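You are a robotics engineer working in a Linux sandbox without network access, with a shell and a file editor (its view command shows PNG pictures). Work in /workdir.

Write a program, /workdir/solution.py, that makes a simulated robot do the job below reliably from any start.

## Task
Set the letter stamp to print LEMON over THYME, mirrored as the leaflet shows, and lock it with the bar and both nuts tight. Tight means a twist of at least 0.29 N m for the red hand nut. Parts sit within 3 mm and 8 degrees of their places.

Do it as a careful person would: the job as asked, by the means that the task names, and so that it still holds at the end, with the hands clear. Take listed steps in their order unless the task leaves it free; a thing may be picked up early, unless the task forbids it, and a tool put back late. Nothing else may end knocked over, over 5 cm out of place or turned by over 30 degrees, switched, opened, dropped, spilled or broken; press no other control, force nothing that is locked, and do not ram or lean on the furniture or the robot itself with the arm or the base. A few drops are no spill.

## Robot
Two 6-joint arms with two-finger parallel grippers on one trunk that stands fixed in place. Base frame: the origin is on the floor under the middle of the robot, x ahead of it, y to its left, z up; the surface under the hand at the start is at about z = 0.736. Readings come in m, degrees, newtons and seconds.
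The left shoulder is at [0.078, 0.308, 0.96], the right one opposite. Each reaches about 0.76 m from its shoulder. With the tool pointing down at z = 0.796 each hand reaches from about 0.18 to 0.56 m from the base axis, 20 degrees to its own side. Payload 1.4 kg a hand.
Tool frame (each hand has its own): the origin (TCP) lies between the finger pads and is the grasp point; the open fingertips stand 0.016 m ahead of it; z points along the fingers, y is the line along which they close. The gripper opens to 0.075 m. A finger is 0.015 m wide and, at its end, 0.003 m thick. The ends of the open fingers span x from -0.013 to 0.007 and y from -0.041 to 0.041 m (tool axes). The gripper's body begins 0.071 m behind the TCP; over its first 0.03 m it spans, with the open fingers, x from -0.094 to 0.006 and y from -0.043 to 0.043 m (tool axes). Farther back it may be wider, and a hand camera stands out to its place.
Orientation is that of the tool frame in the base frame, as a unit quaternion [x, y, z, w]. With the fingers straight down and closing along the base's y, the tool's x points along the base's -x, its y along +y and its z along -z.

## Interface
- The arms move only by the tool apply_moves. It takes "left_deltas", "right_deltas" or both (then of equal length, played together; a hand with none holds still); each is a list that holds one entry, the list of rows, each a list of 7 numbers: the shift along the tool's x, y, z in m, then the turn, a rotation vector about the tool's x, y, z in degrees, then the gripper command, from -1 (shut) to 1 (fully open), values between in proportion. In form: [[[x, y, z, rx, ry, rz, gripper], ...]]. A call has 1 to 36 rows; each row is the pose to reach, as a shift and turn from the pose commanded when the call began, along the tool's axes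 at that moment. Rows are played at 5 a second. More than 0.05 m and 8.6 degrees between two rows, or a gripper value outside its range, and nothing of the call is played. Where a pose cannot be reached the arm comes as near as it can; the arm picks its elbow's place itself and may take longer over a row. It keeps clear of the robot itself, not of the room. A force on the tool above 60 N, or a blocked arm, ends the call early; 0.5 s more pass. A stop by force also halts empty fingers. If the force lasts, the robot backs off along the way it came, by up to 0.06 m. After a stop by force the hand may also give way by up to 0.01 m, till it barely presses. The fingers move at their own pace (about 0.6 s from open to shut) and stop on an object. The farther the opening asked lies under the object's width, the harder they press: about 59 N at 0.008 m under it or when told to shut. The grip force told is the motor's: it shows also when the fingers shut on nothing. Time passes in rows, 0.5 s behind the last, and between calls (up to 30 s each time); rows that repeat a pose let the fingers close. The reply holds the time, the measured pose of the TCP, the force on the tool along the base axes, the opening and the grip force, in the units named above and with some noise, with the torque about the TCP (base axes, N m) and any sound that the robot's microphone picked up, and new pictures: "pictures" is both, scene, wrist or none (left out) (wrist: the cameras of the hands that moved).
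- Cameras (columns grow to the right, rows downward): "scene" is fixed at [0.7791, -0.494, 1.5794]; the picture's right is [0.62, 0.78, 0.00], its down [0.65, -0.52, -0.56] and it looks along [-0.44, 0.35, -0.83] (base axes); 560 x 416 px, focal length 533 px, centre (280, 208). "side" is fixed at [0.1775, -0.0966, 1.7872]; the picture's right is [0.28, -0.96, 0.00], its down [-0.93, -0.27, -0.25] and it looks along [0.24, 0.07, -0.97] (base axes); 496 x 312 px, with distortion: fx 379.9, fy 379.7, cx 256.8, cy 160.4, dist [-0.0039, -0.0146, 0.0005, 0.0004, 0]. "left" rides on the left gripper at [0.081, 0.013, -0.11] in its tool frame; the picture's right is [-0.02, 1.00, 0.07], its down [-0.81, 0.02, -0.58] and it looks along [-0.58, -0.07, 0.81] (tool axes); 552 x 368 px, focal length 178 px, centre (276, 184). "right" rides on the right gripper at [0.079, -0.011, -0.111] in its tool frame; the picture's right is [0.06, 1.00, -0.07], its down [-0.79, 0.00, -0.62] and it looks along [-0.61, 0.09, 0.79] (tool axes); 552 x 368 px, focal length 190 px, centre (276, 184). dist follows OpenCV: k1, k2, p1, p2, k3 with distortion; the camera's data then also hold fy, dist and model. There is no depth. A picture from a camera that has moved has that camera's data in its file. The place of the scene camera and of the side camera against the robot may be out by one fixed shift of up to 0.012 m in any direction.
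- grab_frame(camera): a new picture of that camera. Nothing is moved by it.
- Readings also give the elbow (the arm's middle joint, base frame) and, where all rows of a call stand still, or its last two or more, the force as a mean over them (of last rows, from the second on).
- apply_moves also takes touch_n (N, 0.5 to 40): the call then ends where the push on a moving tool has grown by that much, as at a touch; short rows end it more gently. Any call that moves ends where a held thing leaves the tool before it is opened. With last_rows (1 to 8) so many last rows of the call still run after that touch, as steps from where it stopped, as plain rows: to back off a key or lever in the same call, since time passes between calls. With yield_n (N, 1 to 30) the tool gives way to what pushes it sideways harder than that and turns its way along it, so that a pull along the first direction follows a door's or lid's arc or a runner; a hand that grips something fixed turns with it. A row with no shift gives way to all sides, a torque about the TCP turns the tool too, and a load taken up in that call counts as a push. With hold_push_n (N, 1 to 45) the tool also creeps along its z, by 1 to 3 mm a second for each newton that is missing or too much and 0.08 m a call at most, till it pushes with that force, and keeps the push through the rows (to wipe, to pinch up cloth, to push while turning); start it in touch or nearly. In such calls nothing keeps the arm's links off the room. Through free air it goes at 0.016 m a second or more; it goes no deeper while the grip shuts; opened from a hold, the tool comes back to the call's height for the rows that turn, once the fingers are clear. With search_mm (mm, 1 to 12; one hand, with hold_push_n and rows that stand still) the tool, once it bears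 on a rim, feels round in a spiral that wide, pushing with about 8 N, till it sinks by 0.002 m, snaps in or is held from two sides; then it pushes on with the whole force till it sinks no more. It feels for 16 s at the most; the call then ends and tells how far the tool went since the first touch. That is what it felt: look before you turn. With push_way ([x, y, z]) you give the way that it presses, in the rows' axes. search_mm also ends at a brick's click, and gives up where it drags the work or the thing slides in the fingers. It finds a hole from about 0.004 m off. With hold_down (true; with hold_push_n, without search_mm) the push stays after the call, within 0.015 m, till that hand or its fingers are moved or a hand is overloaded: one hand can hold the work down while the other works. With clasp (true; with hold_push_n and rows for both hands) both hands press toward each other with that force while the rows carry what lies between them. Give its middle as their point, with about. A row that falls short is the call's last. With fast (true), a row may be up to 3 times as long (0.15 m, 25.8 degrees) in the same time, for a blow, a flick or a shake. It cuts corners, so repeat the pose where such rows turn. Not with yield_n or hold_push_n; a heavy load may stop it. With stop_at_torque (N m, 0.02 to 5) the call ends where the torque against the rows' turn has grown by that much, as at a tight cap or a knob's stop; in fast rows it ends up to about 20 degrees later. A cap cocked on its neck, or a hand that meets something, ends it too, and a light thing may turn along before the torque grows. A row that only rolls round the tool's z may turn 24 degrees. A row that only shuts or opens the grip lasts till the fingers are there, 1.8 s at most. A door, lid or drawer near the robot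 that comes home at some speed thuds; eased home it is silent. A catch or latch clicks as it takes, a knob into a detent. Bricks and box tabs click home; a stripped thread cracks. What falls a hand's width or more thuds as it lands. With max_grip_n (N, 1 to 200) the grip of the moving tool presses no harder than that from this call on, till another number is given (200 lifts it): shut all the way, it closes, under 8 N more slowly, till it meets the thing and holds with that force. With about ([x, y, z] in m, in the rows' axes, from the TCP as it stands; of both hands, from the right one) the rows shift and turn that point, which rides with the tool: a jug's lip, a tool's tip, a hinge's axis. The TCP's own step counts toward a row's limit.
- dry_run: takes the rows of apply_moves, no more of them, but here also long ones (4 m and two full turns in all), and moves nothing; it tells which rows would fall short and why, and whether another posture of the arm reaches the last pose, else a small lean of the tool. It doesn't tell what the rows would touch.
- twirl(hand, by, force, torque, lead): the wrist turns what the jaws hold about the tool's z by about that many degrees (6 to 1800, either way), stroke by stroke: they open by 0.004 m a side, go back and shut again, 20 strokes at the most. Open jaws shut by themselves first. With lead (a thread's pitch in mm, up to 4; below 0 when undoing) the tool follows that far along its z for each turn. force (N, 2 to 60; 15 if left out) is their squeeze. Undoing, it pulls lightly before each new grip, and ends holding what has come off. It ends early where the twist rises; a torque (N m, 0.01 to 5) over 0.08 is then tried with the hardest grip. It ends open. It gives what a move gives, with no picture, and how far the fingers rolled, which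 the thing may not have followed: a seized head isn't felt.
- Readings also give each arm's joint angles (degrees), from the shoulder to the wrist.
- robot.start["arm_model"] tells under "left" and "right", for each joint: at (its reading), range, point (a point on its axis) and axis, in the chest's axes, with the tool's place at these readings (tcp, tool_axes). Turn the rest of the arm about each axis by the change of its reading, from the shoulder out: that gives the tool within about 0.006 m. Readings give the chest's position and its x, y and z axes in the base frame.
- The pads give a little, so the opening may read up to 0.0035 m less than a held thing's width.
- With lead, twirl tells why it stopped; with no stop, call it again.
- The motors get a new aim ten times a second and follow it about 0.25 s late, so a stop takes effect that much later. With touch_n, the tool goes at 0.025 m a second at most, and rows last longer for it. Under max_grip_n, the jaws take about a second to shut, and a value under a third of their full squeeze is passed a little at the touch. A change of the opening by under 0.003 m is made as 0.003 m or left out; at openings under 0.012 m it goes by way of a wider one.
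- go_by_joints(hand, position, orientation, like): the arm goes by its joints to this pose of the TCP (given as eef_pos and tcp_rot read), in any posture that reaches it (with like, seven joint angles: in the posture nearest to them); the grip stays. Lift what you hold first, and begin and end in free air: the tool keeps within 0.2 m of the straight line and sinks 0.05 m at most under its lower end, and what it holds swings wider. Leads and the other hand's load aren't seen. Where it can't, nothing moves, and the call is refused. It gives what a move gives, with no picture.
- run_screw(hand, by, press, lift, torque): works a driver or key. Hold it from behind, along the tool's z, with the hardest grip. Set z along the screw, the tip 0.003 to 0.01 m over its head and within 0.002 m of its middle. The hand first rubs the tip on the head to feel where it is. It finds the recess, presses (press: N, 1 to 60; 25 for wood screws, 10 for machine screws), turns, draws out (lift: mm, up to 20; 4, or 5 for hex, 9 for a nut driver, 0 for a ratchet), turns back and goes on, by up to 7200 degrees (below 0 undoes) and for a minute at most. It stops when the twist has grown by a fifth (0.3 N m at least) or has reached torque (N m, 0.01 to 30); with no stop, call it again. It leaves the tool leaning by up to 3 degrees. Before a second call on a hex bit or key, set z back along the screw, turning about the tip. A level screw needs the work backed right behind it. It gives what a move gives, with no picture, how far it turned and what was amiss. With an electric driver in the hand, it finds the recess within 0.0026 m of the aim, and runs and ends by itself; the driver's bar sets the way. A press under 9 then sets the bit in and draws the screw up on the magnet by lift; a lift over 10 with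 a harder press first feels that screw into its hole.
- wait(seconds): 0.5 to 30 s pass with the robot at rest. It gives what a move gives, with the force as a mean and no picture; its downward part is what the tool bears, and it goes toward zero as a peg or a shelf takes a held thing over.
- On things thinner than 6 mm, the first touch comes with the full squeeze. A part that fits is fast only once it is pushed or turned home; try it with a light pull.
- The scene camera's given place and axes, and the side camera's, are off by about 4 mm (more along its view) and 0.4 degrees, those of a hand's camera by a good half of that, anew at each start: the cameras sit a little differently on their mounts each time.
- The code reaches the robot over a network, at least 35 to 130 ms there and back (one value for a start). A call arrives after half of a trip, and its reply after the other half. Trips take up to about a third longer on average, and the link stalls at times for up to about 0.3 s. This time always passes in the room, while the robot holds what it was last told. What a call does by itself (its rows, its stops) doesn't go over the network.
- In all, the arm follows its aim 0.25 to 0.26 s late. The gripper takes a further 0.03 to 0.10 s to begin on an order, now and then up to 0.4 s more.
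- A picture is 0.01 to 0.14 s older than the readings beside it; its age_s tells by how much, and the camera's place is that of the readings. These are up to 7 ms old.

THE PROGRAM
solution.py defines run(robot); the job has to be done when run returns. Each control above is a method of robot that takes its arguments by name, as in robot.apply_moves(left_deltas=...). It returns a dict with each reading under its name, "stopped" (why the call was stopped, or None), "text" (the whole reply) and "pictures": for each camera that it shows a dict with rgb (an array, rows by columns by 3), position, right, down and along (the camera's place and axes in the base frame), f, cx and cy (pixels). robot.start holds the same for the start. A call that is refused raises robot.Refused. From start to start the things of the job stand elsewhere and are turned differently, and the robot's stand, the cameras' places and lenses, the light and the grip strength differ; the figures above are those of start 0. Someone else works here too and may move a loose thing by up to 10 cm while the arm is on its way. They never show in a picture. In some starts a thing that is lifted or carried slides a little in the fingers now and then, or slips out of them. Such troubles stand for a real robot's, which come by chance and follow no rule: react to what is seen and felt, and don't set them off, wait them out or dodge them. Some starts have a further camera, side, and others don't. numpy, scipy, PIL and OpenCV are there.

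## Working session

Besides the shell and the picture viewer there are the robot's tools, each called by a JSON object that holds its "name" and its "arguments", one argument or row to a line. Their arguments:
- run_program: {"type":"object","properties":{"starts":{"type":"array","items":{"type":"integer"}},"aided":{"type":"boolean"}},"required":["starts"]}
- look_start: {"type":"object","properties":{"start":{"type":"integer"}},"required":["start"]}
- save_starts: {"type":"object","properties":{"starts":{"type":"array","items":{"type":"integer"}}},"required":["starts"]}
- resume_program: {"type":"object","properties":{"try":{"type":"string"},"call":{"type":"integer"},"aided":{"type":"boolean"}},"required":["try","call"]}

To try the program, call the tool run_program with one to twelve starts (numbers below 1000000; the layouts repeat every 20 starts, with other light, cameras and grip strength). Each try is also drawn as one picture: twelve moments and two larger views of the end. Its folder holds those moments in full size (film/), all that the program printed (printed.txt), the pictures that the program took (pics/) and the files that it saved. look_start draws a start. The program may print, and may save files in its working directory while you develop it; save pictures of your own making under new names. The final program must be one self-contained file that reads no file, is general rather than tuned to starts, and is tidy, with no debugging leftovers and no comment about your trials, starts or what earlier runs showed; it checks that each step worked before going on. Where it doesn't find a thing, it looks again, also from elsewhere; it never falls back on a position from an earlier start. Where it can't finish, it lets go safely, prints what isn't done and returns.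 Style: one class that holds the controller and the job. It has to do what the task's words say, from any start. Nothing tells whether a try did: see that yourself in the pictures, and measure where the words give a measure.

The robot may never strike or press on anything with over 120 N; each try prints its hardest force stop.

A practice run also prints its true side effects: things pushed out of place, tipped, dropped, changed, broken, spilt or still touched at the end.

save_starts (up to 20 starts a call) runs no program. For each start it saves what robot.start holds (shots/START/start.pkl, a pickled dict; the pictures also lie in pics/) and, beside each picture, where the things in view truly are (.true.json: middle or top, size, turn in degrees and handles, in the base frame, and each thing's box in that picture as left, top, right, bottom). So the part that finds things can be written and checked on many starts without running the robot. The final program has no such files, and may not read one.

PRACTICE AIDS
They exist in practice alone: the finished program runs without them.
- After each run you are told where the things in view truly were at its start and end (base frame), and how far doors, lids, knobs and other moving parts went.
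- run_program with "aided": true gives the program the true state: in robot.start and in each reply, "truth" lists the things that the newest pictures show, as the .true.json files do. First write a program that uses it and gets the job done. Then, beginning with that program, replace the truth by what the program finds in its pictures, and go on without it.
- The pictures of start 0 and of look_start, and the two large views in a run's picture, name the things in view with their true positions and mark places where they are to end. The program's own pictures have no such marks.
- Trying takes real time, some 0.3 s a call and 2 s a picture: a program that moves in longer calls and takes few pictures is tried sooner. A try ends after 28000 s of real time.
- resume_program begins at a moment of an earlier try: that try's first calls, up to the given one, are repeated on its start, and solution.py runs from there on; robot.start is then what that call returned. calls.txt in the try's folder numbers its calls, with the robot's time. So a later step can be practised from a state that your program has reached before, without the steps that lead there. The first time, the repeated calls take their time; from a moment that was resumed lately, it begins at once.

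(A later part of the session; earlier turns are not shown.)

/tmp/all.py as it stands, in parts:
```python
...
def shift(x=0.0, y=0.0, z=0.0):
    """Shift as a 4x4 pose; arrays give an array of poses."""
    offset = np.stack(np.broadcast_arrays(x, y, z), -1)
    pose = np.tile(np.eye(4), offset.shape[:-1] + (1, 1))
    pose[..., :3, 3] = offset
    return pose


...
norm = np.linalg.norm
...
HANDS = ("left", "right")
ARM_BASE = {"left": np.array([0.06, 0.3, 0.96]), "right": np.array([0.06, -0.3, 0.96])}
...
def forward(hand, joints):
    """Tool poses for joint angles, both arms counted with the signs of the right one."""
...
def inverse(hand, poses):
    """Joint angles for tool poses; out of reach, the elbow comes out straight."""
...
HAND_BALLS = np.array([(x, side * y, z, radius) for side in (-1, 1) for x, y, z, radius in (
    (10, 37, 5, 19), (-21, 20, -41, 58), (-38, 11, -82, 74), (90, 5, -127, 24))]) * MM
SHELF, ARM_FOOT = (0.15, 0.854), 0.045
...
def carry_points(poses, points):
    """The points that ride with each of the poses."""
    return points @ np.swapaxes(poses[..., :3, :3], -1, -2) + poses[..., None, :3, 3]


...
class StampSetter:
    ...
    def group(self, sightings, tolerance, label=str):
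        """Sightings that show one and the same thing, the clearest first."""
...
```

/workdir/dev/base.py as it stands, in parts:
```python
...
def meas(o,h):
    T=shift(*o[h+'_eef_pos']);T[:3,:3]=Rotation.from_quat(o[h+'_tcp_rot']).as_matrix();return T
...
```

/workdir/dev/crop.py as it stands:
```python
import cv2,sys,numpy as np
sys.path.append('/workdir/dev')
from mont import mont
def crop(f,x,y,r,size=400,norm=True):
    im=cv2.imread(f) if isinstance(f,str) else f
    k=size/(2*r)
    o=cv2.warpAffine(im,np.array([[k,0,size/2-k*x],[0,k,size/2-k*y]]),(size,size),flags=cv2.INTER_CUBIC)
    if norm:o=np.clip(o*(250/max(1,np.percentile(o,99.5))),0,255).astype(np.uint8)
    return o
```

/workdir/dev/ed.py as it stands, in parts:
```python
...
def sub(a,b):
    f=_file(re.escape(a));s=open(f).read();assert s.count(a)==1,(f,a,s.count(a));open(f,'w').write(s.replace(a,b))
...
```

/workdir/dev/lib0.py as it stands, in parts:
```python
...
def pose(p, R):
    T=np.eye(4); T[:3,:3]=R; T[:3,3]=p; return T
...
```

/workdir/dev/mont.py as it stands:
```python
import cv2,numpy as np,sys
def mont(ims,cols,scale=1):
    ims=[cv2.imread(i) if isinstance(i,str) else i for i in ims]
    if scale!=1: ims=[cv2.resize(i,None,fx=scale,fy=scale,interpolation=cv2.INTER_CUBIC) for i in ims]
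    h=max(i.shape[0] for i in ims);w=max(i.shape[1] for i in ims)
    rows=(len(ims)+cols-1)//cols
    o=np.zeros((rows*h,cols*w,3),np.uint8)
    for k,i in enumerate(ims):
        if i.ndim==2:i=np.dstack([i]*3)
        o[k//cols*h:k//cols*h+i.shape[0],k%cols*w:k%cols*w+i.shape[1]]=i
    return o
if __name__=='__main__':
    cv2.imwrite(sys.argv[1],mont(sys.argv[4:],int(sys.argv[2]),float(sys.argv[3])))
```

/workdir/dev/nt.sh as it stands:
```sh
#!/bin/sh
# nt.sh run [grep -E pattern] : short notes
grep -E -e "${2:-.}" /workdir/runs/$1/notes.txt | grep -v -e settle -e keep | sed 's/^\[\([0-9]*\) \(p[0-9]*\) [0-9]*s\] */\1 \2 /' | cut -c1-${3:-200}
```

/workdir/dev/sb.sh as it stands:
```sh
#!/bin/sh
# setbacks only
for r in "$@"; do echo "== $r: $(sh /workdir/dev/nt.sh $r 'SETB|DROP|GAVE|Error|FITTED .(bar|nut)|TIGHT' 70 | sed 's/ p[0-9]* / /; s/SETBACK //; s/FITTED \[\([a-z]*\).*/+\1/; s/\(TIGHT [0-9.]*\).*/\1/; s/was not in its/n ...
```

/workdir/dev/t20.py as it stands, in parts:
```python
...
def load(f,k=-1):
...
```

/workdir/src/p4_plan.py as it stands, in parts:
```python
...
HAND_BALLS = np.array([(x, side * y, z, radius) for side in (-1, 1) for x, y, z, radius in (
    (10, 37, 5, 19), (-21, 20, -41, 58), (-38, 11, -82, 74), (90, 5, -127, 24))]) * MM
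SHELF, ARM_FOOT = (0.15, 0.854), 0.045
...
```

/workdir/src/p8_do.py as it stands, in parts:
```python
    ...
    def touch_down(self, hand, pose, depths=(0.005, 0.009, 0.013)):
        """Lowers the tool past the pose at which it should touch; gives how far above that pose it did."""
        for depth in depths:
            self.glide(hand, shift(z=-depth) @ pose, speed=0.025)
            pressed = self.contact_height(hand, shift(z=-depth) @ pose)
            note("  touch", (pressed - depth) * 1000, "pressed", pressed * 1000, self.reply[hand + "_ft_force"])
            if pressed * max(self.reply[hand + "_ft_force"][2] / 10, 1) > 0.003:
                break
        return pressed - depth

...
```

```bash
cd /workdir; cat dev/base.py | head -20; cat dev/ed.py; cat dev/mk.sh; python - <<'E'
import pickle,numpy as np,glob,re
exec(open('dev/base.py').read())
np.set_printoptions(precision=1,suppress=True,linewidth=200)
for f in sorted(glob.glob('runs/05[234]*/log.pkl')):
    L=pickle.load(open(f,'rb'))
    for c,(n,kw,o) in enumerate(L):
        t=o.get('text','')
        m=re.search(r'(left|right) hand out of reach.*',t)
        if m:
            h=m.group(1)
            P=shift(*o[h+'_eef_pos']);P[:3,:3]=Rotation.from_quat(o[h+'_tcp_rot']).as_matrix()
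            q=inverse(h,P)
            mid=carry_points(forward(h,q),HAND_BALLS[:,:3])
            shelf=norm(np.maximum(mid[...,::2]-SHELF,0),axis=-1)-HAND_BALLS[:,3]
            foot=norm((mid-ARM_BASE[h])[...,:2],axis=-1)-ARM_FOOT-HAND_BALLS[:,3]
            print(f[5:18],c,m.group(0)[55:150],o[h+'_eef_pos'],q,'shelf',shelf.min()*1000,shelf.argmin(),'foot',foot.min()*1000,foot.argmin(), mid[shelf.argmin()]*1000)
E
```

```text
import os;os.environ['OMP_NUM_THREADS']='1';os.environ['OPENBLAS_NUM_THREADS']='1'
import glob,pickle,sys,time
_s=''.join(open(_f).read() for _f in sorted(glob.glob('/workdir/src/p*.py')));open('/tmp/all.py','w').write(_s);exec(compile(_s,'/tmp/all.py','exec'))
sys.path.append('/workdir/dev')
from mont import mont
from crop import crop
cv2.setNumThreads(1)
np.set_printoptions(precision=2,suppress=True,linewidth=200)
def meas(o,h):
    T=shift(*o[h+'_eef_pos']);T[:3,:3]=Rotation.from_quat(o[h+'_tcp_rot']).as_matrix();return T
def show(l,size=None,m=None):
    im=(255*(l/(m or np.percentile(l,99.5))).clip(0,1)**(1/2.2)).astype(np.uint8)[...,::-1]
    if size: k=size/max(im.shape);im=cv2.resize(im,None,fx=k,fy=k,interpolation=cv2.INTER_CUBIC)
    return np.ascontiguousarray(im)
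def tname(t):
    n=t['name'];return 'stamp' if 'stamp block' in n else 'nut' if 'nut' in n else 'bar' if 'bar' in n else n[7].upper() if 'block' in n else 'mat'
def label(im,s): cv2.putText(im,s,(2,12),0,.42,(255,0,0),1);return im
class End(BaseException): pass
class Replay:
    class Refused(Exception): pass
import re,glob
def _file(pat):
    F=[f for f in sorted(glob.glob('/workdir/src/p*.py')) if re.search(pat,open(f).read(),re.M)];assert len(F)==1,(pat,F);return F[0]
def sub(a,b):
    f=_file(re.escape(a));s=open(f).read();assert s.count(a)==1,(f,a,s.count(a));open(f,'w').write(s.replace(a,b))
def method(name,new):
    f=_file(r'^    def '+name+r'\(');s=open(f).read();m=re.search(r'^    def '+name+r'\(.*?(?=\n+    def |\n+    # ---|\n+def |\n+class |\n*\Z)',s,re.S|re.M)
    a,b=s[:m.start()],s[m.end():]
    open(f,'w').write(a+new.strip('\n')+b if new.strip() else a.rstrip('\n')+b)
def function(name,new):
    f=_file(r'^def '+name+r'\(');s=open(f).read();m=re.search(r'^def '+name+r'\(.*?(?=\n+[^\s]|\n*\Z)',s,re.S|re.M)
    a,b=s[:m.start()],s[m.end():]
    open(f,'w').write(a+new.strip('\n')+b if new.strip() else a.rstrip('\n')+b)
#!/bin/sh
cd /workdir; cat src/p*.py "$@" dev/rec.py > solution.py; python -m py_compile solution.py && wc -l solution.py
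052_start368/ 794 an: row 4 (row 4: the arm would meet the robot's body; short by 0.004 m and 0.0 degrees) [0.3199, -0.1301, 0.7664] [ 43.4  19.  145.3 -10.7 119.6  44.5] shelf -2.946514771442317 3 foot 148.1408429628938 3 [ 171.1 -113.4  809.1]
052_start368/ 795 an: row 1 (row 1: the arm would meet the robot's body; short by 0.008 m and 2.0 degrees) [0.3202, -0.1299, 0.7665] [ 43.4  19.  145.3 -10.7 119.5  44.6] shelf -2.6340432934016738 3 foot 148.53529908109877 3 [ 171.4 -113.1  809.2]
052_start368/ 798 an: row 1 (row 1: the arm would meet the robot's body; short by 0.009 m and 2.0 degrees) [0.3202, -0.1299, 0.7665] [ 43.4  19.  145.3 -10.7 119.5  44.6] shelf -2.6340432934016738 3 foot 148.53529908109877 3 [ 171.4 -113.1  809.2]
052_start368/ 801 an: row 1 (row 1: the arm would meet the robot's body; short by 0.008 m and 2.0 degrees) [0.3202, -0.1299, 0.7665] [ 43.4  19.  145.3 -10.7 119.5  44.6] shelf -2.6340432934016738 3 foot 148.53529908109877 3 [ 171.4 -113.1  809.2]
052_start368/ 804 an: row 1 (row 1: the arm would meet the robot's body; short by 0.008 m and 2.0 degrees) [0.3202, -0.1299, 0.7665] [ 43.4  19.  145.3 -10.7 119.5  44.6] shelf -2.6340432934016738 3 foot 148.53529908109877 3 [ 171.4 -113.1  809.2]
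052_start368/ 807 an: row 1 (row 1: the arm would meet the robot's body; short by 0.008 m and 2.0 degrees) [0.3202, -0.1299, 0.7665] [ 43.4  19.  145.3 -10.7 119.5  44.6] shelf -2.6340432934016738 3 foot 148.53529908109877 3 [ 171.4 -113.1  809.2]
052_start368/ 810 an: row 1 (row 1: the arm would meet the robot's body; short by 0.008 m and 2.0 degrees) [0.3202, -0.1299, 0.7665] [ 43.4  19.  145.3 -10.7 119.5  44.6] shelf -2.6340432934016738 3 foot 148.53529908109877 3 [ 171.4 -113.1  809.2]
052_start368/ 813 an: row 1 (row 1: the arm would meet the robot's body; short by 0.008 m and 2.0 degrees) [0.3202, -0.1299, 0.7665] [ 43.4  19.  145.3 -10.7 119.5  44.6] shelf -2.6340432934016738 3 foot 148.53529908109877 3 [ 171.4 -113.1  809.2]
052_start368/ 816 an: row 1 (row 1: the arm would meet the robot's body; short by 0.009 m and 2.0 degrees) [0.3202, -0.1299, 0.7665] [ 43.4  19.  145.3 -10.7 119.5  44.6] shelf -2.6340432934016738 3 foot 148.53529908109877 3 [ 171.4 -113.1  809.2]
052_start368/ 819 an: row 1 (row 1: the arm would meet the robot's body; short by 0.009 m and 2.0 degrees) [0.3202, -0.1299, 0.7665] [ 43.4  19.  145.3 -10.7 119.5  44.6] shelf -2.6340432934016738 3 foot 148.53529908109877 3 [ 171.4 -113.1  809.2]
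052_start368/ 822 an: row 1 (row 1: the arm would meet the robot's body; short by 0.008 m and 2.0 degrees) [0.3202, -0.1299, 0.7665] [ 43.4  19.  145.3 -10.7 119.5  44.6] shelf -2.6340432934016738 3 foot 148.53529908109877 3 [ 171.4 -113.1  809.2]
052_start368/ 825 an: row 1 (row 1: the arm would meet the robot's body; short by 0.008 m and 2.0 degrees) [0.3202, -0.1299, 0.7665] [ 43.4  19.  145.3 -10.7 119.5  44.6] shelf -2.6340432934016738 3 foot 148.53529908109877 3 [ 171.4 -113.1  809.2]
052_start368/ 828 an: row 1 (row 1: the arm would meet the robot's body; short by 0.008 m and 2.0 degrees) [0.3202, -0.1299, 0.7665] [ 43.4  19.  145.3 -10.7 119.5  44.6] shelf -2.6340432934016738 3 foot 148.53529908109877 3 [ 171.4 -113.1  809.2]
052_start368/ 831 an: row 1 (row 1: the arm would meet the robot's body; short by 0.008 m and 2.0 degrees) [0.3202, -0.1299, 0.7665] [ 43.4  19.  145.3 -10.7 119.5  44.6] shelf -2.6340432934016738 3 foot 148.53529908109877 3 [ 171.4 -113.1  809.2]
052_start368/ 834 an: row 1 (row 1: the arm would meet the robot's body; short by 0.009 m and 2.0 degrees) [0.3202, -0.1299, 0.7665] [ 43.4  19.  145.3 -10.7 119.5  44.6] shelf -2.6340432934016738 3 foot 148.53529908109877 3 [ 171.4 -113.1  809.2]
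052_start368/ 837 an: row 1 (row 1: the arm would meet the robot's body; short by 0.009 m and 2.0 degrees) [0.3202, -0.1299, 0.7665] [ 43.4  19.  145.3 -10.7 119.5  44.6] shelf -2.6340432934016738 3 foot 148.53529908109877 3 [ 171.4 -113.1  809.2]
052_start368/ 840 an: row 1 (row 1: the arm would meet the robot's body; short by 0.008 m and 2.0 degrees) [0.3202, -0.1299, 0.7665] [ 43.4  19.  145.3 -10.7 119.5  44.6] shelf -2.6340432934016738 3 foot 148.53529908109877 3 [ 171.4 -113.1  809.2]
052_start368/ 843 an: row 1 (row 1: the arm would meet the robot's body; short by 0.008 m and 2.0 degrees) [0.3202, -0.1299, 0.7665] [ 43.4  19.  145.3 -10.7 119.5  44.6] shelf -2.6340432934016738 3 foot 148.53529908109877 3 [ 171.4 -113.1  809.2]
052_start368/ 846 an: row 1 (row 1: the arm would meet the robot's body; short by 0.008 m and 2.0 degrees) [0.3202, -0.1299, 0.7665] [ 43.4  19.  145.3 -10.7 119.5  44.6] shelf -2.6340432934016738 3 foot 148.53529908109877 3 [ 171.4 -113.1  809.2]
054_start445/ 510 an: row 8 (row 8: the arm would meet the robot's body; short by 0.004 m and 0.0 degrees) [0.2038, -0.3678, 0.7991] [ -6.1   3.2 150.3  30.7  97.3 -45.3] shelf 2.5889280410611377 5 foot 51.45592110679529 5 [ 210.6 -334.3  835.9]
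054_start445/ 519 an: row 9 (row 9: the arm would meet the robot's body; short by 0.004 m and 0.0 degrees) [0.2042, -0.3689, 0.798] [ -6.1   3.3 150.5  30.   97.6 -45.6] shelf 2.692701477899649 5 foot 51.75755778197991 5 [ 210.7 -335.2  834.7]
054_start445/ 528 an: row 8 (row 8: the arm would meet the robot's body; short by 0.003 m and 0.0 degrees) [0.2044, -0.3684, 0.7979] [ -6.1   3.4 150.4  30.1  97.5 -45.4] shelf 2.9813527696209916 5 foot 51.94318703259038 5 [ 211.  -334.8  834.7]
054_start445/ 537 an: row 8 (row 8: the arm would meet the robot's body; short by 0.004 m and 0.0 degrees) [0.2042, -0.369, 0.7989] [ -6.3   3.2 150.3  30.4  97.5 -45.2] shelf 3.0569579630871577 5 foot 52.163817477144946 5 [ 211.1 -335.5  835.6]
```

```bash
cd /workdir; cat src/p7_plan.py
```

```text
    # ------------------------------------------------------------ planning

    def room_at(self, points, without=None, trust=0.0):
        """Distance from points to the nearest thing; the stamp counts as high as its type."""
        room = np.full(points.shape[:-1], 1.0)
        for thing in self.things:
            if thing is not without and thing.trust > trust:
                size = self.size_of(thing.name) * ([1, 1, 1.8] if thing.name == "stamp" else 1)
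                room = np.minimum(room, gap(points, thing.pose, size))
        return room

    def effort(self, hand, poses):
        """Cost of bringing the tool to each pose and of lifting it from there; infinite where it can't be done."""
        cost, steep = np.full(poses.shape[:-2], np.inf), poses[..., 2, 2] < -0.55
        poses = poses[steep]
        there, lifted = (strain(hand, self.joints_for(hand, shift(z=rise) @ poses)) for rise in (0, 0.03))
        cost[steep] = there + 0.3 * lifted + 2 * (1 + poses[:, 2, 2]) + np.where(self.in_bounds(hand, poses), 0, np.inf)
        for failed in self.arms[hand].failures:
            cost[steep] += 2 * np.exp(-(((poses - failed) / [0.7, 0.7, 0.7, 0.03])**2).sum((1, 2)))
        return cost

    def crowding(self, poses, opening, thing):
        """Cost of how near the open hand comes to other things and to the set type at each pose."""
        rooms = []
        for batch in np.array_split(poses, 1 + len(poses) // 1000):
            points = carry_points(batch, gripper_points(opening))
            room, low = np.ones(points.shape[:2]), points[..., 2] < self.table + TRAVEL_HEIGHT + 0.01
            room[low] = self.room_at(points[low], thing)
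            if self.fitted and thing is self.stamp:
                room = np.minimum(room, gap(points, thing.pose, self.size_of("stamp") * [0.45, 0.63, 1.8]))
            rooms.append(room.min(1))
        return shortfall(np.concatenate(rooms), 0.012, 0.004)**3

    def feeling_effort(self, hand, poses, thing, opening):
        """Cost of lowering the open fingers from each grasp of a thing until they press on the surface under it."""
        surface = lowest(thing.pose, self.corners_of(thing.name))
        deep = shift(z=surface - lowest(poses, finger_corners(1, 0)) - 0.005) @ poses
        return self.effort(hand, deep) + self.crowding(deep, opening, thing)

    def opening_for(self, thing, width):
        """The opening with which the fingers go down round a thing; they have to clear a block's foot."""
        return max(width, self.size_of("block")[1] * (thing.name in STROKES)) + FINGER_ROOM

    def bracing_effort(self, hand, seat, stamps):
        """The poses in which a hand may brace the stamp for a nut, and their costs, for each pose of the stamp."""
        stamps = stamps @ turn(2, 180 * (seat.x < 0))
        poses, askew = stamps[:, None] @ braces(self.scale), 1 + stamps[:, 1, 0] * np.sign(ARM_BASE[hand][1])
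        return poses, self.effort(hand, poses) + (5 * askew[:, None])**2

    def fitting_effort(self, hand, seat, stamps):
        """Cost of fitting a part with each grip, for each pose of the stamp."""
        grips, place = grips_of(kind_of(seat.name), self.scale), self.seat_pose(seat, stamps)
        usable = np.isfinite(grips.fitting)

        def effort(poses):
            return self.effort(hand, poses[:, None] @ grips.poses[usable])

        cost = np.tile(grips.fitting, (len(stamps), 1))
        if seat.name == "nut":
            cost[:, usable] += 2 * effort(upright(hand, place))
        elif seat.name == "bar":
            rubbing = self.effort(hand, self.on_far_end(stamps))[:, None]
            cost[:, usable] += effort(place) + effort(place @ turn(1, BAR_PITCH)) + rubbing
        else:
            dipping = [effort(place @ dipped(self.scale, side, 0, 0, 0)) for side in (-1, 1)]
            cost[:, usable] += effort(place) + np.minimum(*dipping)
        return cost

    def tightening_effort(self, hand, seat, stamps):
        _, bracing = self.bracing_effort(other_than(hand), seat, stamps)
        return self.fitting_effort(hand, seat, stamps).min(1) + bracing.min(1)

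    def stamp_path(self, berth):
        """The stamp's way to a berth: straight, or bowed so that it keeps off the mats and the table's edge."""
        shares = np.linspace(0, 1, 9)
        bows = shift(*spiral(0.012, 30).T[..., None] * np.sin(np.pi * shares))
        paths = bows @ between(self.stamp.pose, berth, shares)
        return paths[np.minimum(self.footing_of(paths), 0.016).sum(1).round(4).argmax()]

    def room_by_path(self, points, path):
        return np.min([gap(points, pose, self.size_of("stamp")) for pose in path], 0)

    def resting_places(self, thing):
        """Poses in which a part could be put down, a row for those that look the same, and the rows' costs."""
        spots = self.ground.places[::5, ::5][self.ground.footing[::5, ::5] > 0.02]
        spots = spots + np.outer(self.ground_at(self.ground.mats, spots), [0, 0, MAT * MM])
        attitudes = turn(2, np.arange(0, SYMMETRY.get(thing.name, 360), 15))
        if thing.pose[2, 2] < 0.7:
            lying = shift(*-self.middle_of(thing)[:2], -lowest(thing.pose, self.corners_of(thing.name))) @ thing.pose
            attitudes = np.concatenate([attitudes, turn(2, np.arange(0, 360, 15)) @ lying])
        poses = shift(*spots.T)[:, None] @ attitudes
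        length = self.size_of(thing.name)[0] / 2 - 0.01
        along = np.linspace(-length, length, 7) if thing.name == "bar" else [0]
        points = carry_points(poses, np.outer(along, [1, 0, 0]))
        room = np.minimum.reduce([self.room_at(points, thing), self.room_by_path(points, self.stamp_path(self.berth)),
                                  self.ground_at(self.ground.footing, points) + 0.012]).min(-1)
        cost = shortfall(room, 0.055, 0.02)**2 + shortfall(room, 0.03, 0.003)**2 + (spots[:, 1:2] / 0.45)**6
        cost[room < 0.021] = np.inf
        tiles = np.round(spots[:, :2] / 0.06) @ [1, 100]
        order = np.argsort(cost.min(1) + 0.1 * spots[:, 0])
        chosen = order[np.unique(tiles[order], return_index=True)[1]]
        usable = np.isfinite(cost[chosen])
        return poses[chosen][usable][:, None] @ same_turns(thing.name), cost[chosen][usable][:, None]

    def reach_effort(self, thing, poses):
        """Cost of the easiest grip on a part in each of the poses."""
        grips, period = grips_of(kind_of(thing.name), self.scale), SYMMETRY.get(thing.name, 360)
        angles = np.arange(0, 360, 10 if thing.name == "nut" else period)[:, None]
        grasps = poses[:, None, None] @ turn(2, angles) @ grips.poses
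        costs = [self.effort(hand, grasps) + grips.carrying + (wrap(angles, period) / 7)**2 for hand in HANDS]
        return np.min(costs, (0, 2, 3))

    def plan_rake(self, thing):
        """The hand that rakes a part nearer, the pose that lays its shut fingers over the far edge, and the way."""
        hand = min(HANDS, key=lambda hand: norm(self.middle_of(thing) - ARM_BASE[hand]))
        outward = turn(2, heading(self.middle_of(thing) - ARM_BASE[hand]))
        points = apply(inv(outward) @ thing.pose, shape_of(thing.name, self.scale).points)
        edge = outward @ shift(points[:, 0].max() + 0.005, np.median(points[:, 1]), points[:, 2].max())
        tilts, rolls = grid((45, 50, 55), range(-100, 101, 10))
        poses = edge @ turn(1, -tilts) @ turn(2, rolls) @ DOWN @ shift(z=-TIP)
        efforts = self.effort(hand, poses) + self.crowding(poses, SHUT, thing)
        angles, lengths = grid(range(-20, 21, 10), (0.03, 0.045, 0.06, 0.075))
        ways = (outward @ turn(2, angles) @ shift(-lengths))[:, :3, 3]
        path = self.middle_of(thing) + ways[:, None] * np.linspace(0, 1.3, 9)[:, None]
        room = np.minimum(self.room_at(path, thing).min(1), self.ground_at(self.ground.footing, path[:, 6]) + 0.012)
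        costs = self.reach_effort(thing, shift(*ways.T) @ thing.pose).clip(0, 20) + shortfall(room, 0.04, 0.005)**2
        costs += abs(angles) / 20 + 30 * (np.diff(self.ground_at(self.ground.mats, path)) == 1).cumsum(1).sum(1)
        note("rake", thing.name, hand, efforts.min(), tilts[efforts.argmin()], rolls[efforts.argmin()], costs.min(), ways[costs.argmin()])
        return SimpleNamespace(hand=hand, grip=inv(thing.pose) @ poses[efforts.argmin()], way=ways[costs.argmin()],
                               cost=efforts.min() + costs.min())

    def plan(self, thing, seat, direct=True):
        """The best hand and grip for a part, and where to put it down if it can't go to its seat in that grip.

        Putting down costs more each time, so that a part is not passed round for ever.
        """
        grips, turns = grips_of(kind_of(thing.name), self.scale), same_turns(thing.name)
        holds = np.concatenate([grips.poses] * len(HANDS))
        opening, relay_cost = grips.widths.max() + FINGER_ROOM, RELAY_COST * max(self.relays, 1)

        def efforts(poses):
            cost = np.hstack([self.effort(hand, poses[:, None] @ grips.poses) + grips.carrying for hand in HANDS])
            which, ways = np.nonzero(np.isfinite(cost))
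            cost[which, ways] += self.crowding(poses[which] @ holds[ways], opening, thing)
            return cost

        slacks = np.array([0, -10, 10, -20, 20] if thing.name != "bar" and thing.pose[2, 2] > 0.7 else [0])
        starts = (thing.pose @ turns[:, None] @ turn(2, slacks)).reshape(-1, 4, 4)
        takes = efforts(starts) + np.tile(slacks / 7, len(turns))[:, None]**2
        which, ways = np.nonzero(np.isfinite(takes))
        grasps = starts[which] @ holds[ways]
        feeling = [self.feeling_effort(hand, grasps, thing, self.opening_for(thing, grips.widths.max()))
                   for hand in HANDS]
        takes[which, ways] += np.minimum(np.choose(ways // len(grips.poses), feeling) / 6, 2)**2
        fits = np.concatenate([self.fitting_effort(hand, seat, self.berth[None])[0] for hand in HANDS])
        take = takes.min(0)
        choices = [((take + fits).min() if direct else np.inf, (take + fits).argmin(), None)]
        if choices[0][0] > take.min() + fits.min() + relay_cost or not direct:
            spots, spot_costs = self.resting_places(thing)
            rests = efforts(spots.reshape(-1, 4, 4)).reshape(len(spots), len(turns), len(holds)) + spot_costs[..., None]
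            onward = fits
            for _ in range(3):
                relays = relay_cost + rests + (rests + onward).min((1, 2), keepdims=True, initial=12 * relay_cost)
                onward = np.minimum(fits, relays.min((0, 1), initial=np.inf))
            total = (take + relays).reshape(-1, len(holds))
            choices += zip(total.min(1), total.argmin(1), spots.reshape(-1, 4, 4))
        cost, way, spot = min(choices, key=lambda choice: choice[0])
        hand, k = divmod(way, len(grips.poses))
        same, slack = divmod(takes[:, way].argmin(), len(slacks))
        thing.pose = thing.pose @ turns[same]
        note("plan", thing.name, HANDS[hand], "cost", cost, "take", take[way], "grip", k, "slack", slacks[slack], "tilt", np.degrees(np.arccos(-(thing.pose @ grips.poses[k])[2, 2].clip(-1, 1))), "direct" if spot is None else spot[:2, 3])
        return SimpleNamespace(hand=HANDS[hand], grip=grips.poses[k], slack=slacks[slack], width=grips.widths[k],
                               spot=spot, cost=cost)

    def seat_effort(self, seat, stamps):
        """Cost of a seat's work for each hand and each pose of the stamp."""
        if seat.name == "nut":
            return np.array([self.tightening_effort(hand, seat, stamps) for hand in HANDS])
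        return np.array([self.fitting_effort(hand, seat, stamps).min(1) for hand in HANDS])

    def workload(self, stamps):
        """Cost of the rest of the job for each pose of the stamp.

        A part on the far side has to be handed over. The stamp can be moved again after the type, the bar or a nut.
        """
        costs = {}
        for seat in self.pending():
            places = [thing.pose[:3, 3] for thing in self.things if thing.name == seat.name] or [self.stamp.pose[:3, 3]]
            far = [[np.mean(norm((places - ARM_BASE[hand])[:, :2], axis=1) > 0.55)] for hand in HANDS]
            costs[seat] = (self.seat_effort(seat, stamps) + 0.5 * RELAY_COST * np.array(far)).min(0)
        setting = [costs.pop(seat) for seat in TYPE_SEATS if seat in costs]
        locking = np.minimum(sum(costs.values()), next(iter(costs.values())) + 3 * RELAY_COST)
        return sum(setting) + np.minimum(locking, 2 * RELAY_COST if setting else np.inf)

    def in_the_way(self, path):
        return [thing for thing in self.things if thing is not self.stamp and thing.trust and self.room_by_path(
            apply(thing.pose, box_points(*self.corners_of(thing.name)[[4, 1]], 0.03)), path).min() < 0.012]

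    def burden_of(self, thing):
        """Cost of moving a thing out of the way; spare type is to stay where it is."""
        spare = thing.trust > 0.6 and thing.name in STROKES and thing.name not in "".join(ROWS)
        return self.burdens.get(thing.name, RELAY_COST * (50 if spare else 0.7))

    def rim_of(self, stamps):
        """Points round the stamp's foot in each pose."""
        length, width, _ = self.size_of("stamp")
        return carry_points(stamps, box_points((-length / 2, -width / 2, 0.002), (length / 2, width / 2, 0.002), 0.02))

    def footing_of(self, stamps):
        """How far within the bare table the stamp stands in each pose."""
        return self.ground_at(self.ground.footing * (1 - self.ground.mats), self.rim_of(stamps)).min(-1)

    def overhangs(self):
        return self.ground_at(self.ground.inside, self.rim_of(self.stamp.pose)).min() < 0

    def choose_berth(self):
        """The best place for the stamp, and the hand and grip that take it there; with the bar on, it is slid."""
        sliding = BAR_SEAT in self.fitted
        grips = grips_of("type" if sliding else "stamp", self.scale)
        spots = self.ground.places[::4, ::4][(self.ground.footing * (1 - self.ground.mats))[::4, ::4] > 0.04]
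        berths = (shift(*spots.T)[:, None] @ turn(2, np.arange(0, 360, 10))).reshape(-1, 4, 4)
        berths = berths[self.footing_of(berths) > 0.006]
        work = self.workload(shift(0.008) @ berths)
        work += shortfall(self.footing_of(berths), 0.03, 0.018 if sliding else 0.009)**2
        best = np.argsort(work)[:400]
        berths, work, choices = berths[best], work[best], []
        for _ in range(1 if self.fitted else 2):
            start = self.stamp.pose = self.stamp.pose @ turn(2, 0 if self.fitted else 180)
            staying = self.workload(start[None])[0] + RELAY_COST * (10 * self.overhangs() - 1)
            choices.append((staying, start, start, None, 0))
            paths = np.array([self.stamp_path(berth) for berth in berths])
            way = norm(np.diff(paths, axis=1) * [0.8, 0.8, 0.8, 8], axis=(2, 3)).sum(1)
            way += [sum(map(self.burden_of, self.in_the_way(path))) for path in paths]
            way += (1 + sliding) * RELAY_COST * (self.footing_of(paths[:, 2:]) == 0).sum(1)
            for hand in HANDS:
                take = (self.effort(hand, start @ grips.poses) + grips.carrying
                        + self.crowding(start @ grips.poses, grips.widths[0] + FINGER_ROOM, self.stamp))
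                cost = (work + way)[:, None] + take + self.effort(hand, paths[:, 4::4, None] @ grips.poses).max(1)
                which, k = np.unravel_index(cost.argmin(), cost.shape)
                choices.append((cost.min(), start, berths[which], hand, k))
        cost, self.stamp.pose, self.berth, hand, k = min(choices, key=lambda choice: choice[0])
        note("berth", cost, "work", self.workload(self.berth[None]), self.berth[:2, 3], heading(self.berth[:, 0]), "from", self.stamp.pose[:2, 3], heading(self.stamp.pose[:, 0]), hand, k, [t.name for t in self.in_the_way(self.stamp_path(self.berth))], self.footing_of(self.stamp_path(self.berth)).min() * 1000)
        if np.isinf(cost):
            raise RuntimeError("the stamp can't be brought within reach")
        return SimpleNamespace(hand=hand, grip=grips.poses[k], slack=0, width=grips.widths[k], spot=self.berth)
```

```bash
cd /workdir; python - <<'E'
import pickle,numpy as np,glob,re
exec(open('dev/base.py').read())
rows=[]
for d in sorted(glob.glob('runs/05[24]*')):
    try: L=pickle.load(open(d+'/log.pkl','rb'))
    except Exception as e: continue
    for l in open(d+'/notes.txt'):
        m=re.match(r'\[(\d+) .*?\]\s+touch (\S+) pressed (\S+) \[(\S+) (\S+) (\S+)\]',l)
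        if m:
            c=int(m.group(1));n,kw,o=L[c];h='left' if 'left_deltas' in kw else 'right'
            P=meas(o,h);q=inverse(h,P)
            J=np.array([(forward(h,q+0.01*np.eye(6)[k])-forward(h,q))[2,3]/np.radians(0.01) for k in range(6)])
            rows.append((norm((P[:3,3]-ARM_BASE[h])[:2]),float(m.group(2)),float(m.group(3)),float(m.group(6)),*J))
R=np.array(rows);print(len(R))
for a in np.arange(0.12,0.6,0.03):
    s=R[(R[:,0]>=a)&(R[:,0]<a+0.03)&(R[:,2]>2.5)]
    if len(s): print(f'{a:.2f} n={len(s)} k med {np.median(s[:,3]/s[:,2]):.1f} max {np.max(s[:,3]/s[:,2]):.1f} Fmax {s[:,3].max():.0f} touch {np.percentile(s[:,1],[1,50,99])}')
s=R[(R[:,2]>2.5)&(R[:,3]>8)]
from scipy.optimize import nnls
w=s[:,3]/s[:,2]
c,_=nnls(np.c_[s[:,4:]**2,np.ones(len(s))]*w[:,None],np.ones(len(s)));print(c)
k=1/(np.c_[s[:,4:]**2,np.ones(len(s))]@c)
print(np.percentile(w/k,[1,10,50,90,99]))
print(np.c_[s[:,:4],k][np.argsort(-s[:,3])[:25]])
E
```

```text
1617
0.15 n=3 k med 8.6 max 11.8 Fmax 59 touch [-0.01  0.47  0.86]
0.18 n=3 k med 6.0 max 11.5 Fmax 41 touch [-1.54 -1.42 -0.08]
0.21 n=2 k med 4.6 max 4.6 Fmax 29 touch [0.57 0.93 1.29]
0.24 n=7 k med 4.4 max 7.7 Fmax 33 touch [-3.73 -0.94  0.17]
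0.27 n=25 k med 3.8 max 7.9 Fmax 30 touch [-4.82 -0.99  5.78]
0.30 n=37 k med 3.4 max 4.3 Fmax 26 touch [-4.12 -1.37  2.98]
0.33 n=68 k med 2.9 max 5.3 Fmax 25 touch [-5.16 -1.3   6.67]
0.36 n=142 k med 2.5 max 5.1 Fmax 23 touch [-4.54 -0.67  5.37]
0.39 n=169 k med 2.3 max 6.4 Fmax 25 touch [-4.31 -0.57  6.48]
0.42 n=226 k med 2.1 max 3.8 Fmax 17 touch [-5.89 -0.6   6.01]
0.45 n=293 k med 1.9 max 3.4 Fmax 16 touch [-5.8  -0.26  9.29]
0.48 n=172 k med 1.7 max 3.9 Fmax 17 touch [-4.53 -1.16  3.47]
0.51 n=96 k med 1.7 max 3.2 Fmax 18 touch [-4.28 -0.43  4.85]
0.54 n=35 k med 1.7 max 3.0 Fmax 13 touch [-6.79 -1.5   3.04]
0.57 n=26 k med 1.6 max 2.8 Fmax 12 touch [-4.2  -1.29  2.3 ]
[0.   1.73 0.   0.   5.65 0.   0.12]
[0.57 0.71 0.9  1.24 1.77]
[[ 0.17 -0.02  4.98 58.8   6.25]
 [ 0.18  0.87  5.87 49.6   6.03]
 [ 0.18  0.47  5.47 47.1   6.05]
 [ 0.19 -1.42  3.58 41.1   5.91]
 [ 0.26 -0.65  4.35 33.4   3.98]
 [ 0.28  0.08  5.08 30.2   4.1 ]
 [ 0.27  0.53  5.53 28.9   4.39]
 [ 0.21  1.3   6.3  28.9   5.32]
 [ 0.19 -0.05  4.95 28.5   5.73]
 [ 0.26  0.19  5.19 28.5   4.53]
 [ 0.29 -3.26  5.74 27.    3.88]
 [ 0.3  -3.76  5.24 27.    3.64]
 [ 0.32  1.48  6.48 26.1   3.4 ]
 [ 0.22  0.56  5.56 25.7   5.3 ]
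 [ 0.34 -4.2   4.8  25.3   3.4 ]
 [ 0.3  -3.87  5.13 25.2   3.97]
 [ 0.42 -1.15  3.85 24.7   2.55]
 [ 0.28 -1.95  3.05 24.1   4.18]
 [ 0.32  2.68  7.68 24.    3.53]
 [ 0.28  1.67  6.67 23.4   4.1 ]
 [ 0.31  1.72  6.72 23.1   3.83]
 [ 0.32 -2.17  6.83 22.8   3.51]
 [ 0.37 -0.49  4.51 22.8   3.  ]
 [ 0.28  0.59  5.59 22.7   4.16]
 [ 0.26 -3.89  5.11 22.6   4.57]]
```

```bash
cd /workdir; python - <<'E'
import pickle,numpy as np,glob,re
exec(open('dev/base.py').read())
out=[]
for f in sorted(glob.glob('runs/0[45]*/log.pkl')):
    try: L=pickle.load(open(f,'rb'))
    except Exception: continue
    for h in HANDS:
        P=np.array([meas(o,h) for n,kw,o in L if h+'_deltas' in kw] or [np.eye(4)])
        if len(P)<2: continue
        mid=carry_points(P,HAND_BALLS[:,:3])
        shelf=norm(np.maximum(mid[...,::2]-SHELF,0),axis=-1)-HAND_BALLS[:,3]
        s=shelf[:,[1,5]].min(1);i=s.argmin()
        out.append((round(s[i]*1000,1),f[5:18],h,P[i,:3,3].round(3).tolist()))
for o in sorted(out)[:10]: print(o)
E
```

```text
(np.float64(-0.2), '047_start325/', 'right', [0.2, -0.367, 0.755])
(np.float64(-0.1), '045_start105/', 'right', [0.201, -0.367, 0.756])
(np.float64(1.2), '040_start5/lo', 'right', [0.202, -0.368, 0.755])
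(np.float64(2.5), '049_start365/', 'right', [0.232, -0.318, 0.759])
(np.float64(2.6), '054_start445/', 'right', [0.204, -0.368, 0.799])
(np.float64(3.5), '042_start105/', 'right', [0.204, -0.367, 0.755])
(np.float64(4.8), '040_start16/l', 'right', [0.231, 0.034, 0.753])
(np.float64(5.2), '040_start16/l', 'left', [0.236, 0.04, 0.754])
(np.float64(15.2), '042_start116/', 'left', [0.244, 0.046, 0.827])
(np.float64(18.7), '040_start18/l', 'left', [0.237, 0.18, 0.828])
```

```bash
cd /workdir; python - <<'E'
exec(open('dev/ed.py').read())
sub('(-21, 20, -41, 58)','(-21, 20, -41, 60)')
sub('''        """Lowers the tool past the pose at which it should touch; gives how far above that pose it did."""
        for depth in depths:
''','''        """Lowers the tool past the pose at which it should touch; gives how far above that pose it did.

        Near its foot an arm is stiff, so there it goes in smaller steps.
        """
        if norm((pose[:3, 3] - ARM_BASE[hand])[:2]) < 0.23:
            depths = np.arange(depths[0] - 0.004, depths[-1] + 0.001, 0.002)
        for depth in depths:
''')
E
sh dev/mk.sh
```

```text
2337 solution.py
```

{"name": "run_program", "arguments": {
  "starts": [445,465]
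}}

```text
start 445: the program ran to its end; ended at 1833 s after 1031 calls; force stops 0; side effects: none; picture: runs/055_start445/film.png
truly, at the start (base frame, m): letter stamp block middle [0.414, -0.191, 0.764], turned 89.0 degrees; letter l block middle [0.527, -0.134, 0.756], turned -162.0 degrees; letter e block middle [0.201, -0.368, 0.756], turned -143.0 degrees; letter m block middle [0.506, -0.101, 0.756], turned -60.0 degrees; letter o block middle [0.255, 0.115, 0.756], turned -141.0 degrees; letter n block middle [0.26, -0.388, 0.756], turned 112.0 degrees; letter t block middle [0.551, -0.231, 0.756], turned 54.0 degrees; letter h block middle [0.486, -0.522, 0.756], turned 80.0 degrees; letter y block middle [0.432, -0.073, 0.756], turned -111.0 degrees; letter m block middle [0.346, -0.098, 0.756], turned 30.0 degrees; letter e block middle [0.541, 0.044, 0.756], turned -102.0 degrees; brass lock bar middle [0.243, -0.255, 0.744], turned -94.0 degrees; red hand nut middle [0.535, 0.195, 0.746], turned -109.0 degrees; red hand nut middle [0.316, -0.208, 0.746], turned 46.0 degrees; letter a block middle [0.377, 0.044, 0.76], turned -95.0 degrees; letter r block middle [0.447, 0.094, 0.76], turned -88.0 degrees
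truly, at the end (base frame, m): letter stamp block middle [0.311, -0.171, 0.764], turned 97.0 degrees; letter l block middle [0.332, -0.202, 0.78], turned -83.0 degrees; letter e block middle [0.291, -0.141, 0.78], turned -83.0 degrees; letter m block middle [0.293, -0.157, 0.78], turned -83.0 degrees; letter o block middle [0.326, -0.152, 0.78], turned -83.0 degrees; letter n block middle [0.324, -0.136, 0.78], turned -83.0 degrees; letter t block middle [0.298, -0.206, 0.78], turned -83.0 degrees; letter h block middle [0.296, -0.189, 0.78], turned -83.0 degrees; letter y block middle [0.294, -0.173, 0.78], turned -82.0 degrees; letter m block middle [0.328, -0.169, 0.78], turned -84.0 degrees; letter e block middle [0.33, -0.186, 0.78], turned -83.0 degrees; brass lock bar middle [0.311, -0.171, 0.776], turned 97.0 degrees; red hand nut middle [0.302, -0.099, 0.786], turned 166.0 degrees; red hand nut middle [0.32, -0.243, 0.786], turned -47.0 degrees; short type mat middle [0.412, -0.406, 0.742], turned -90.0 degrees; letter r block middle [0.447, 0.094, 0.76], turned -88.0 degrees

start 465: the program ran to its end; ended at 2074 s after 1164 calls; force stops 0; side effects: none; picture: runs/055_start465/film.png
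truly, at the start (base frame, m): letter stamp block middle [0.414, -0.191, 0.764], turned 89.0 degrees; letter l block middle [0.527, -0.134, 0.756], turned -162.0 degrees; letter e block middle [0.201, -0.368, 0.756], turned -143.0 degrees; letter m block middle [0.506, -0.101, 0.756], turned -60.0 degrees; letter o block middle [0.255, 0.115, 0.756], turned -141.0 degrees; letter n block middle [0.26, -0.388, 0.756], turned 112.0 degrees; letter t block middle [0.551, -0.231, 0.756], turned 54.0 degrees; letter h block middle [0.486, -0.522, 0.756], turned 80.0 degrees; letter y block middle [0.432, -0.073, 0.756], turned -111.0 degrees; letter m block middle [0.346, -0.098, 0.756], turned 30.0 degrees; letter e block middle [0.541, 0.044, 0.756], turned -102.0 degrees; brass lock bar middle [0.243, -0.255, 0.744], turned -94.0 degrees; red hand nut middle [0.535, 0.195, 0.746], turned -109.0 degrees; red hand nut middle [0.316, -0.208, 0.746], turned 46.0 degrees; letter a block middle [0.377, 0.044, 0.76], turned -95.0 degrees; long type mat middle [0.412, 0.069, 0.742], turned -90.0 degrees
truly, at the end (base frame, m): letter stamp block middle [0.323, -0.165, 0.764], turned 93.0 degrees; letter l block middle [0.342, -0.197, 0.78], turned -87.0 degrees; letter e block middle [0.305, -0.132, 0.78], turned -87.0 degrees; letter m block middle [0.306, -0.149, 0.78], turned -87.0 degrees; letter o block middle [0.339, -0.147, 0.78], turned -87.0 degrees; letter n block middle [0.339, -0.131, 0.78], turned -87.0 degrees; letter t block middle [0.308, -0.199, 0.78], turned -87.0 degrees; letter h block middle [0.307, -0.182, 0.78], turned -87.0 degrees; letter y block middle [0.307, -0.165, 0.78], turned -88.0 degrees; letter m block middle [0.341, -0.164, 0.78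], turned -87.0 degrees; letter e block middle [0.342, -0.18, 0.78], turned -87.0 degrees; brass lock bar middle [0.324, -0.164, 0.776], turned 93.0 degrees; red hand nut middle [0.32, -0.093, 0.786], turned 170.0 degrees; red hand nut middle [0.327, -0.237, 0.786], turned -97.0 degrees; short type mat middle [0.412, -0.406, 0.742], turned -90.0 degrees; letter r block middle [0.447, 0.094, 0.76], turned -88.0 degrees
```

```bash
cd /workdir; sh dev/sb.sh $(ls runs | grep ^055); for r in 055_start445 055_start465; do grep -h "touch " runs/$r/notes.txt | awk '{f=$NF; gsub("]","",f); if (f+0>24) print}' | cut -c1-100; grep TIGHT runs/$r/notes.txt; done
```

```text
== 055_start445: 664 +bar;695 +nut;820 TIGHT 0.46;857 a part not in place;902 +nut;1025 TIGHT 0.51;
== 055_start465: 505 the hand met something;514 the hand met something;646 the bar did not go down;707 +bar;749 +nut;872 TIGHT 0.42;1034 +nut;1159 TIGHT 0.44;
[557 p150 920s]   touch 0.52 pressed 5.52 [-8.5 5.3 26.2]
[602 p161 990s]   touch 2.14 pressed 3.14 [-1.8 0.8 25.4]
[820 p191 1410s] TIGHT 0.46 
[1025 p222 1821s] TIGHT 0.51 
[626 p167 1010s]   touch -1.62 pressed 1.38 [-1.8 -2.9 27.8]
[872 p204 1489s] TIGHT 0.42 
[1159 p251 2063s] TIGHT 0.44 
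```

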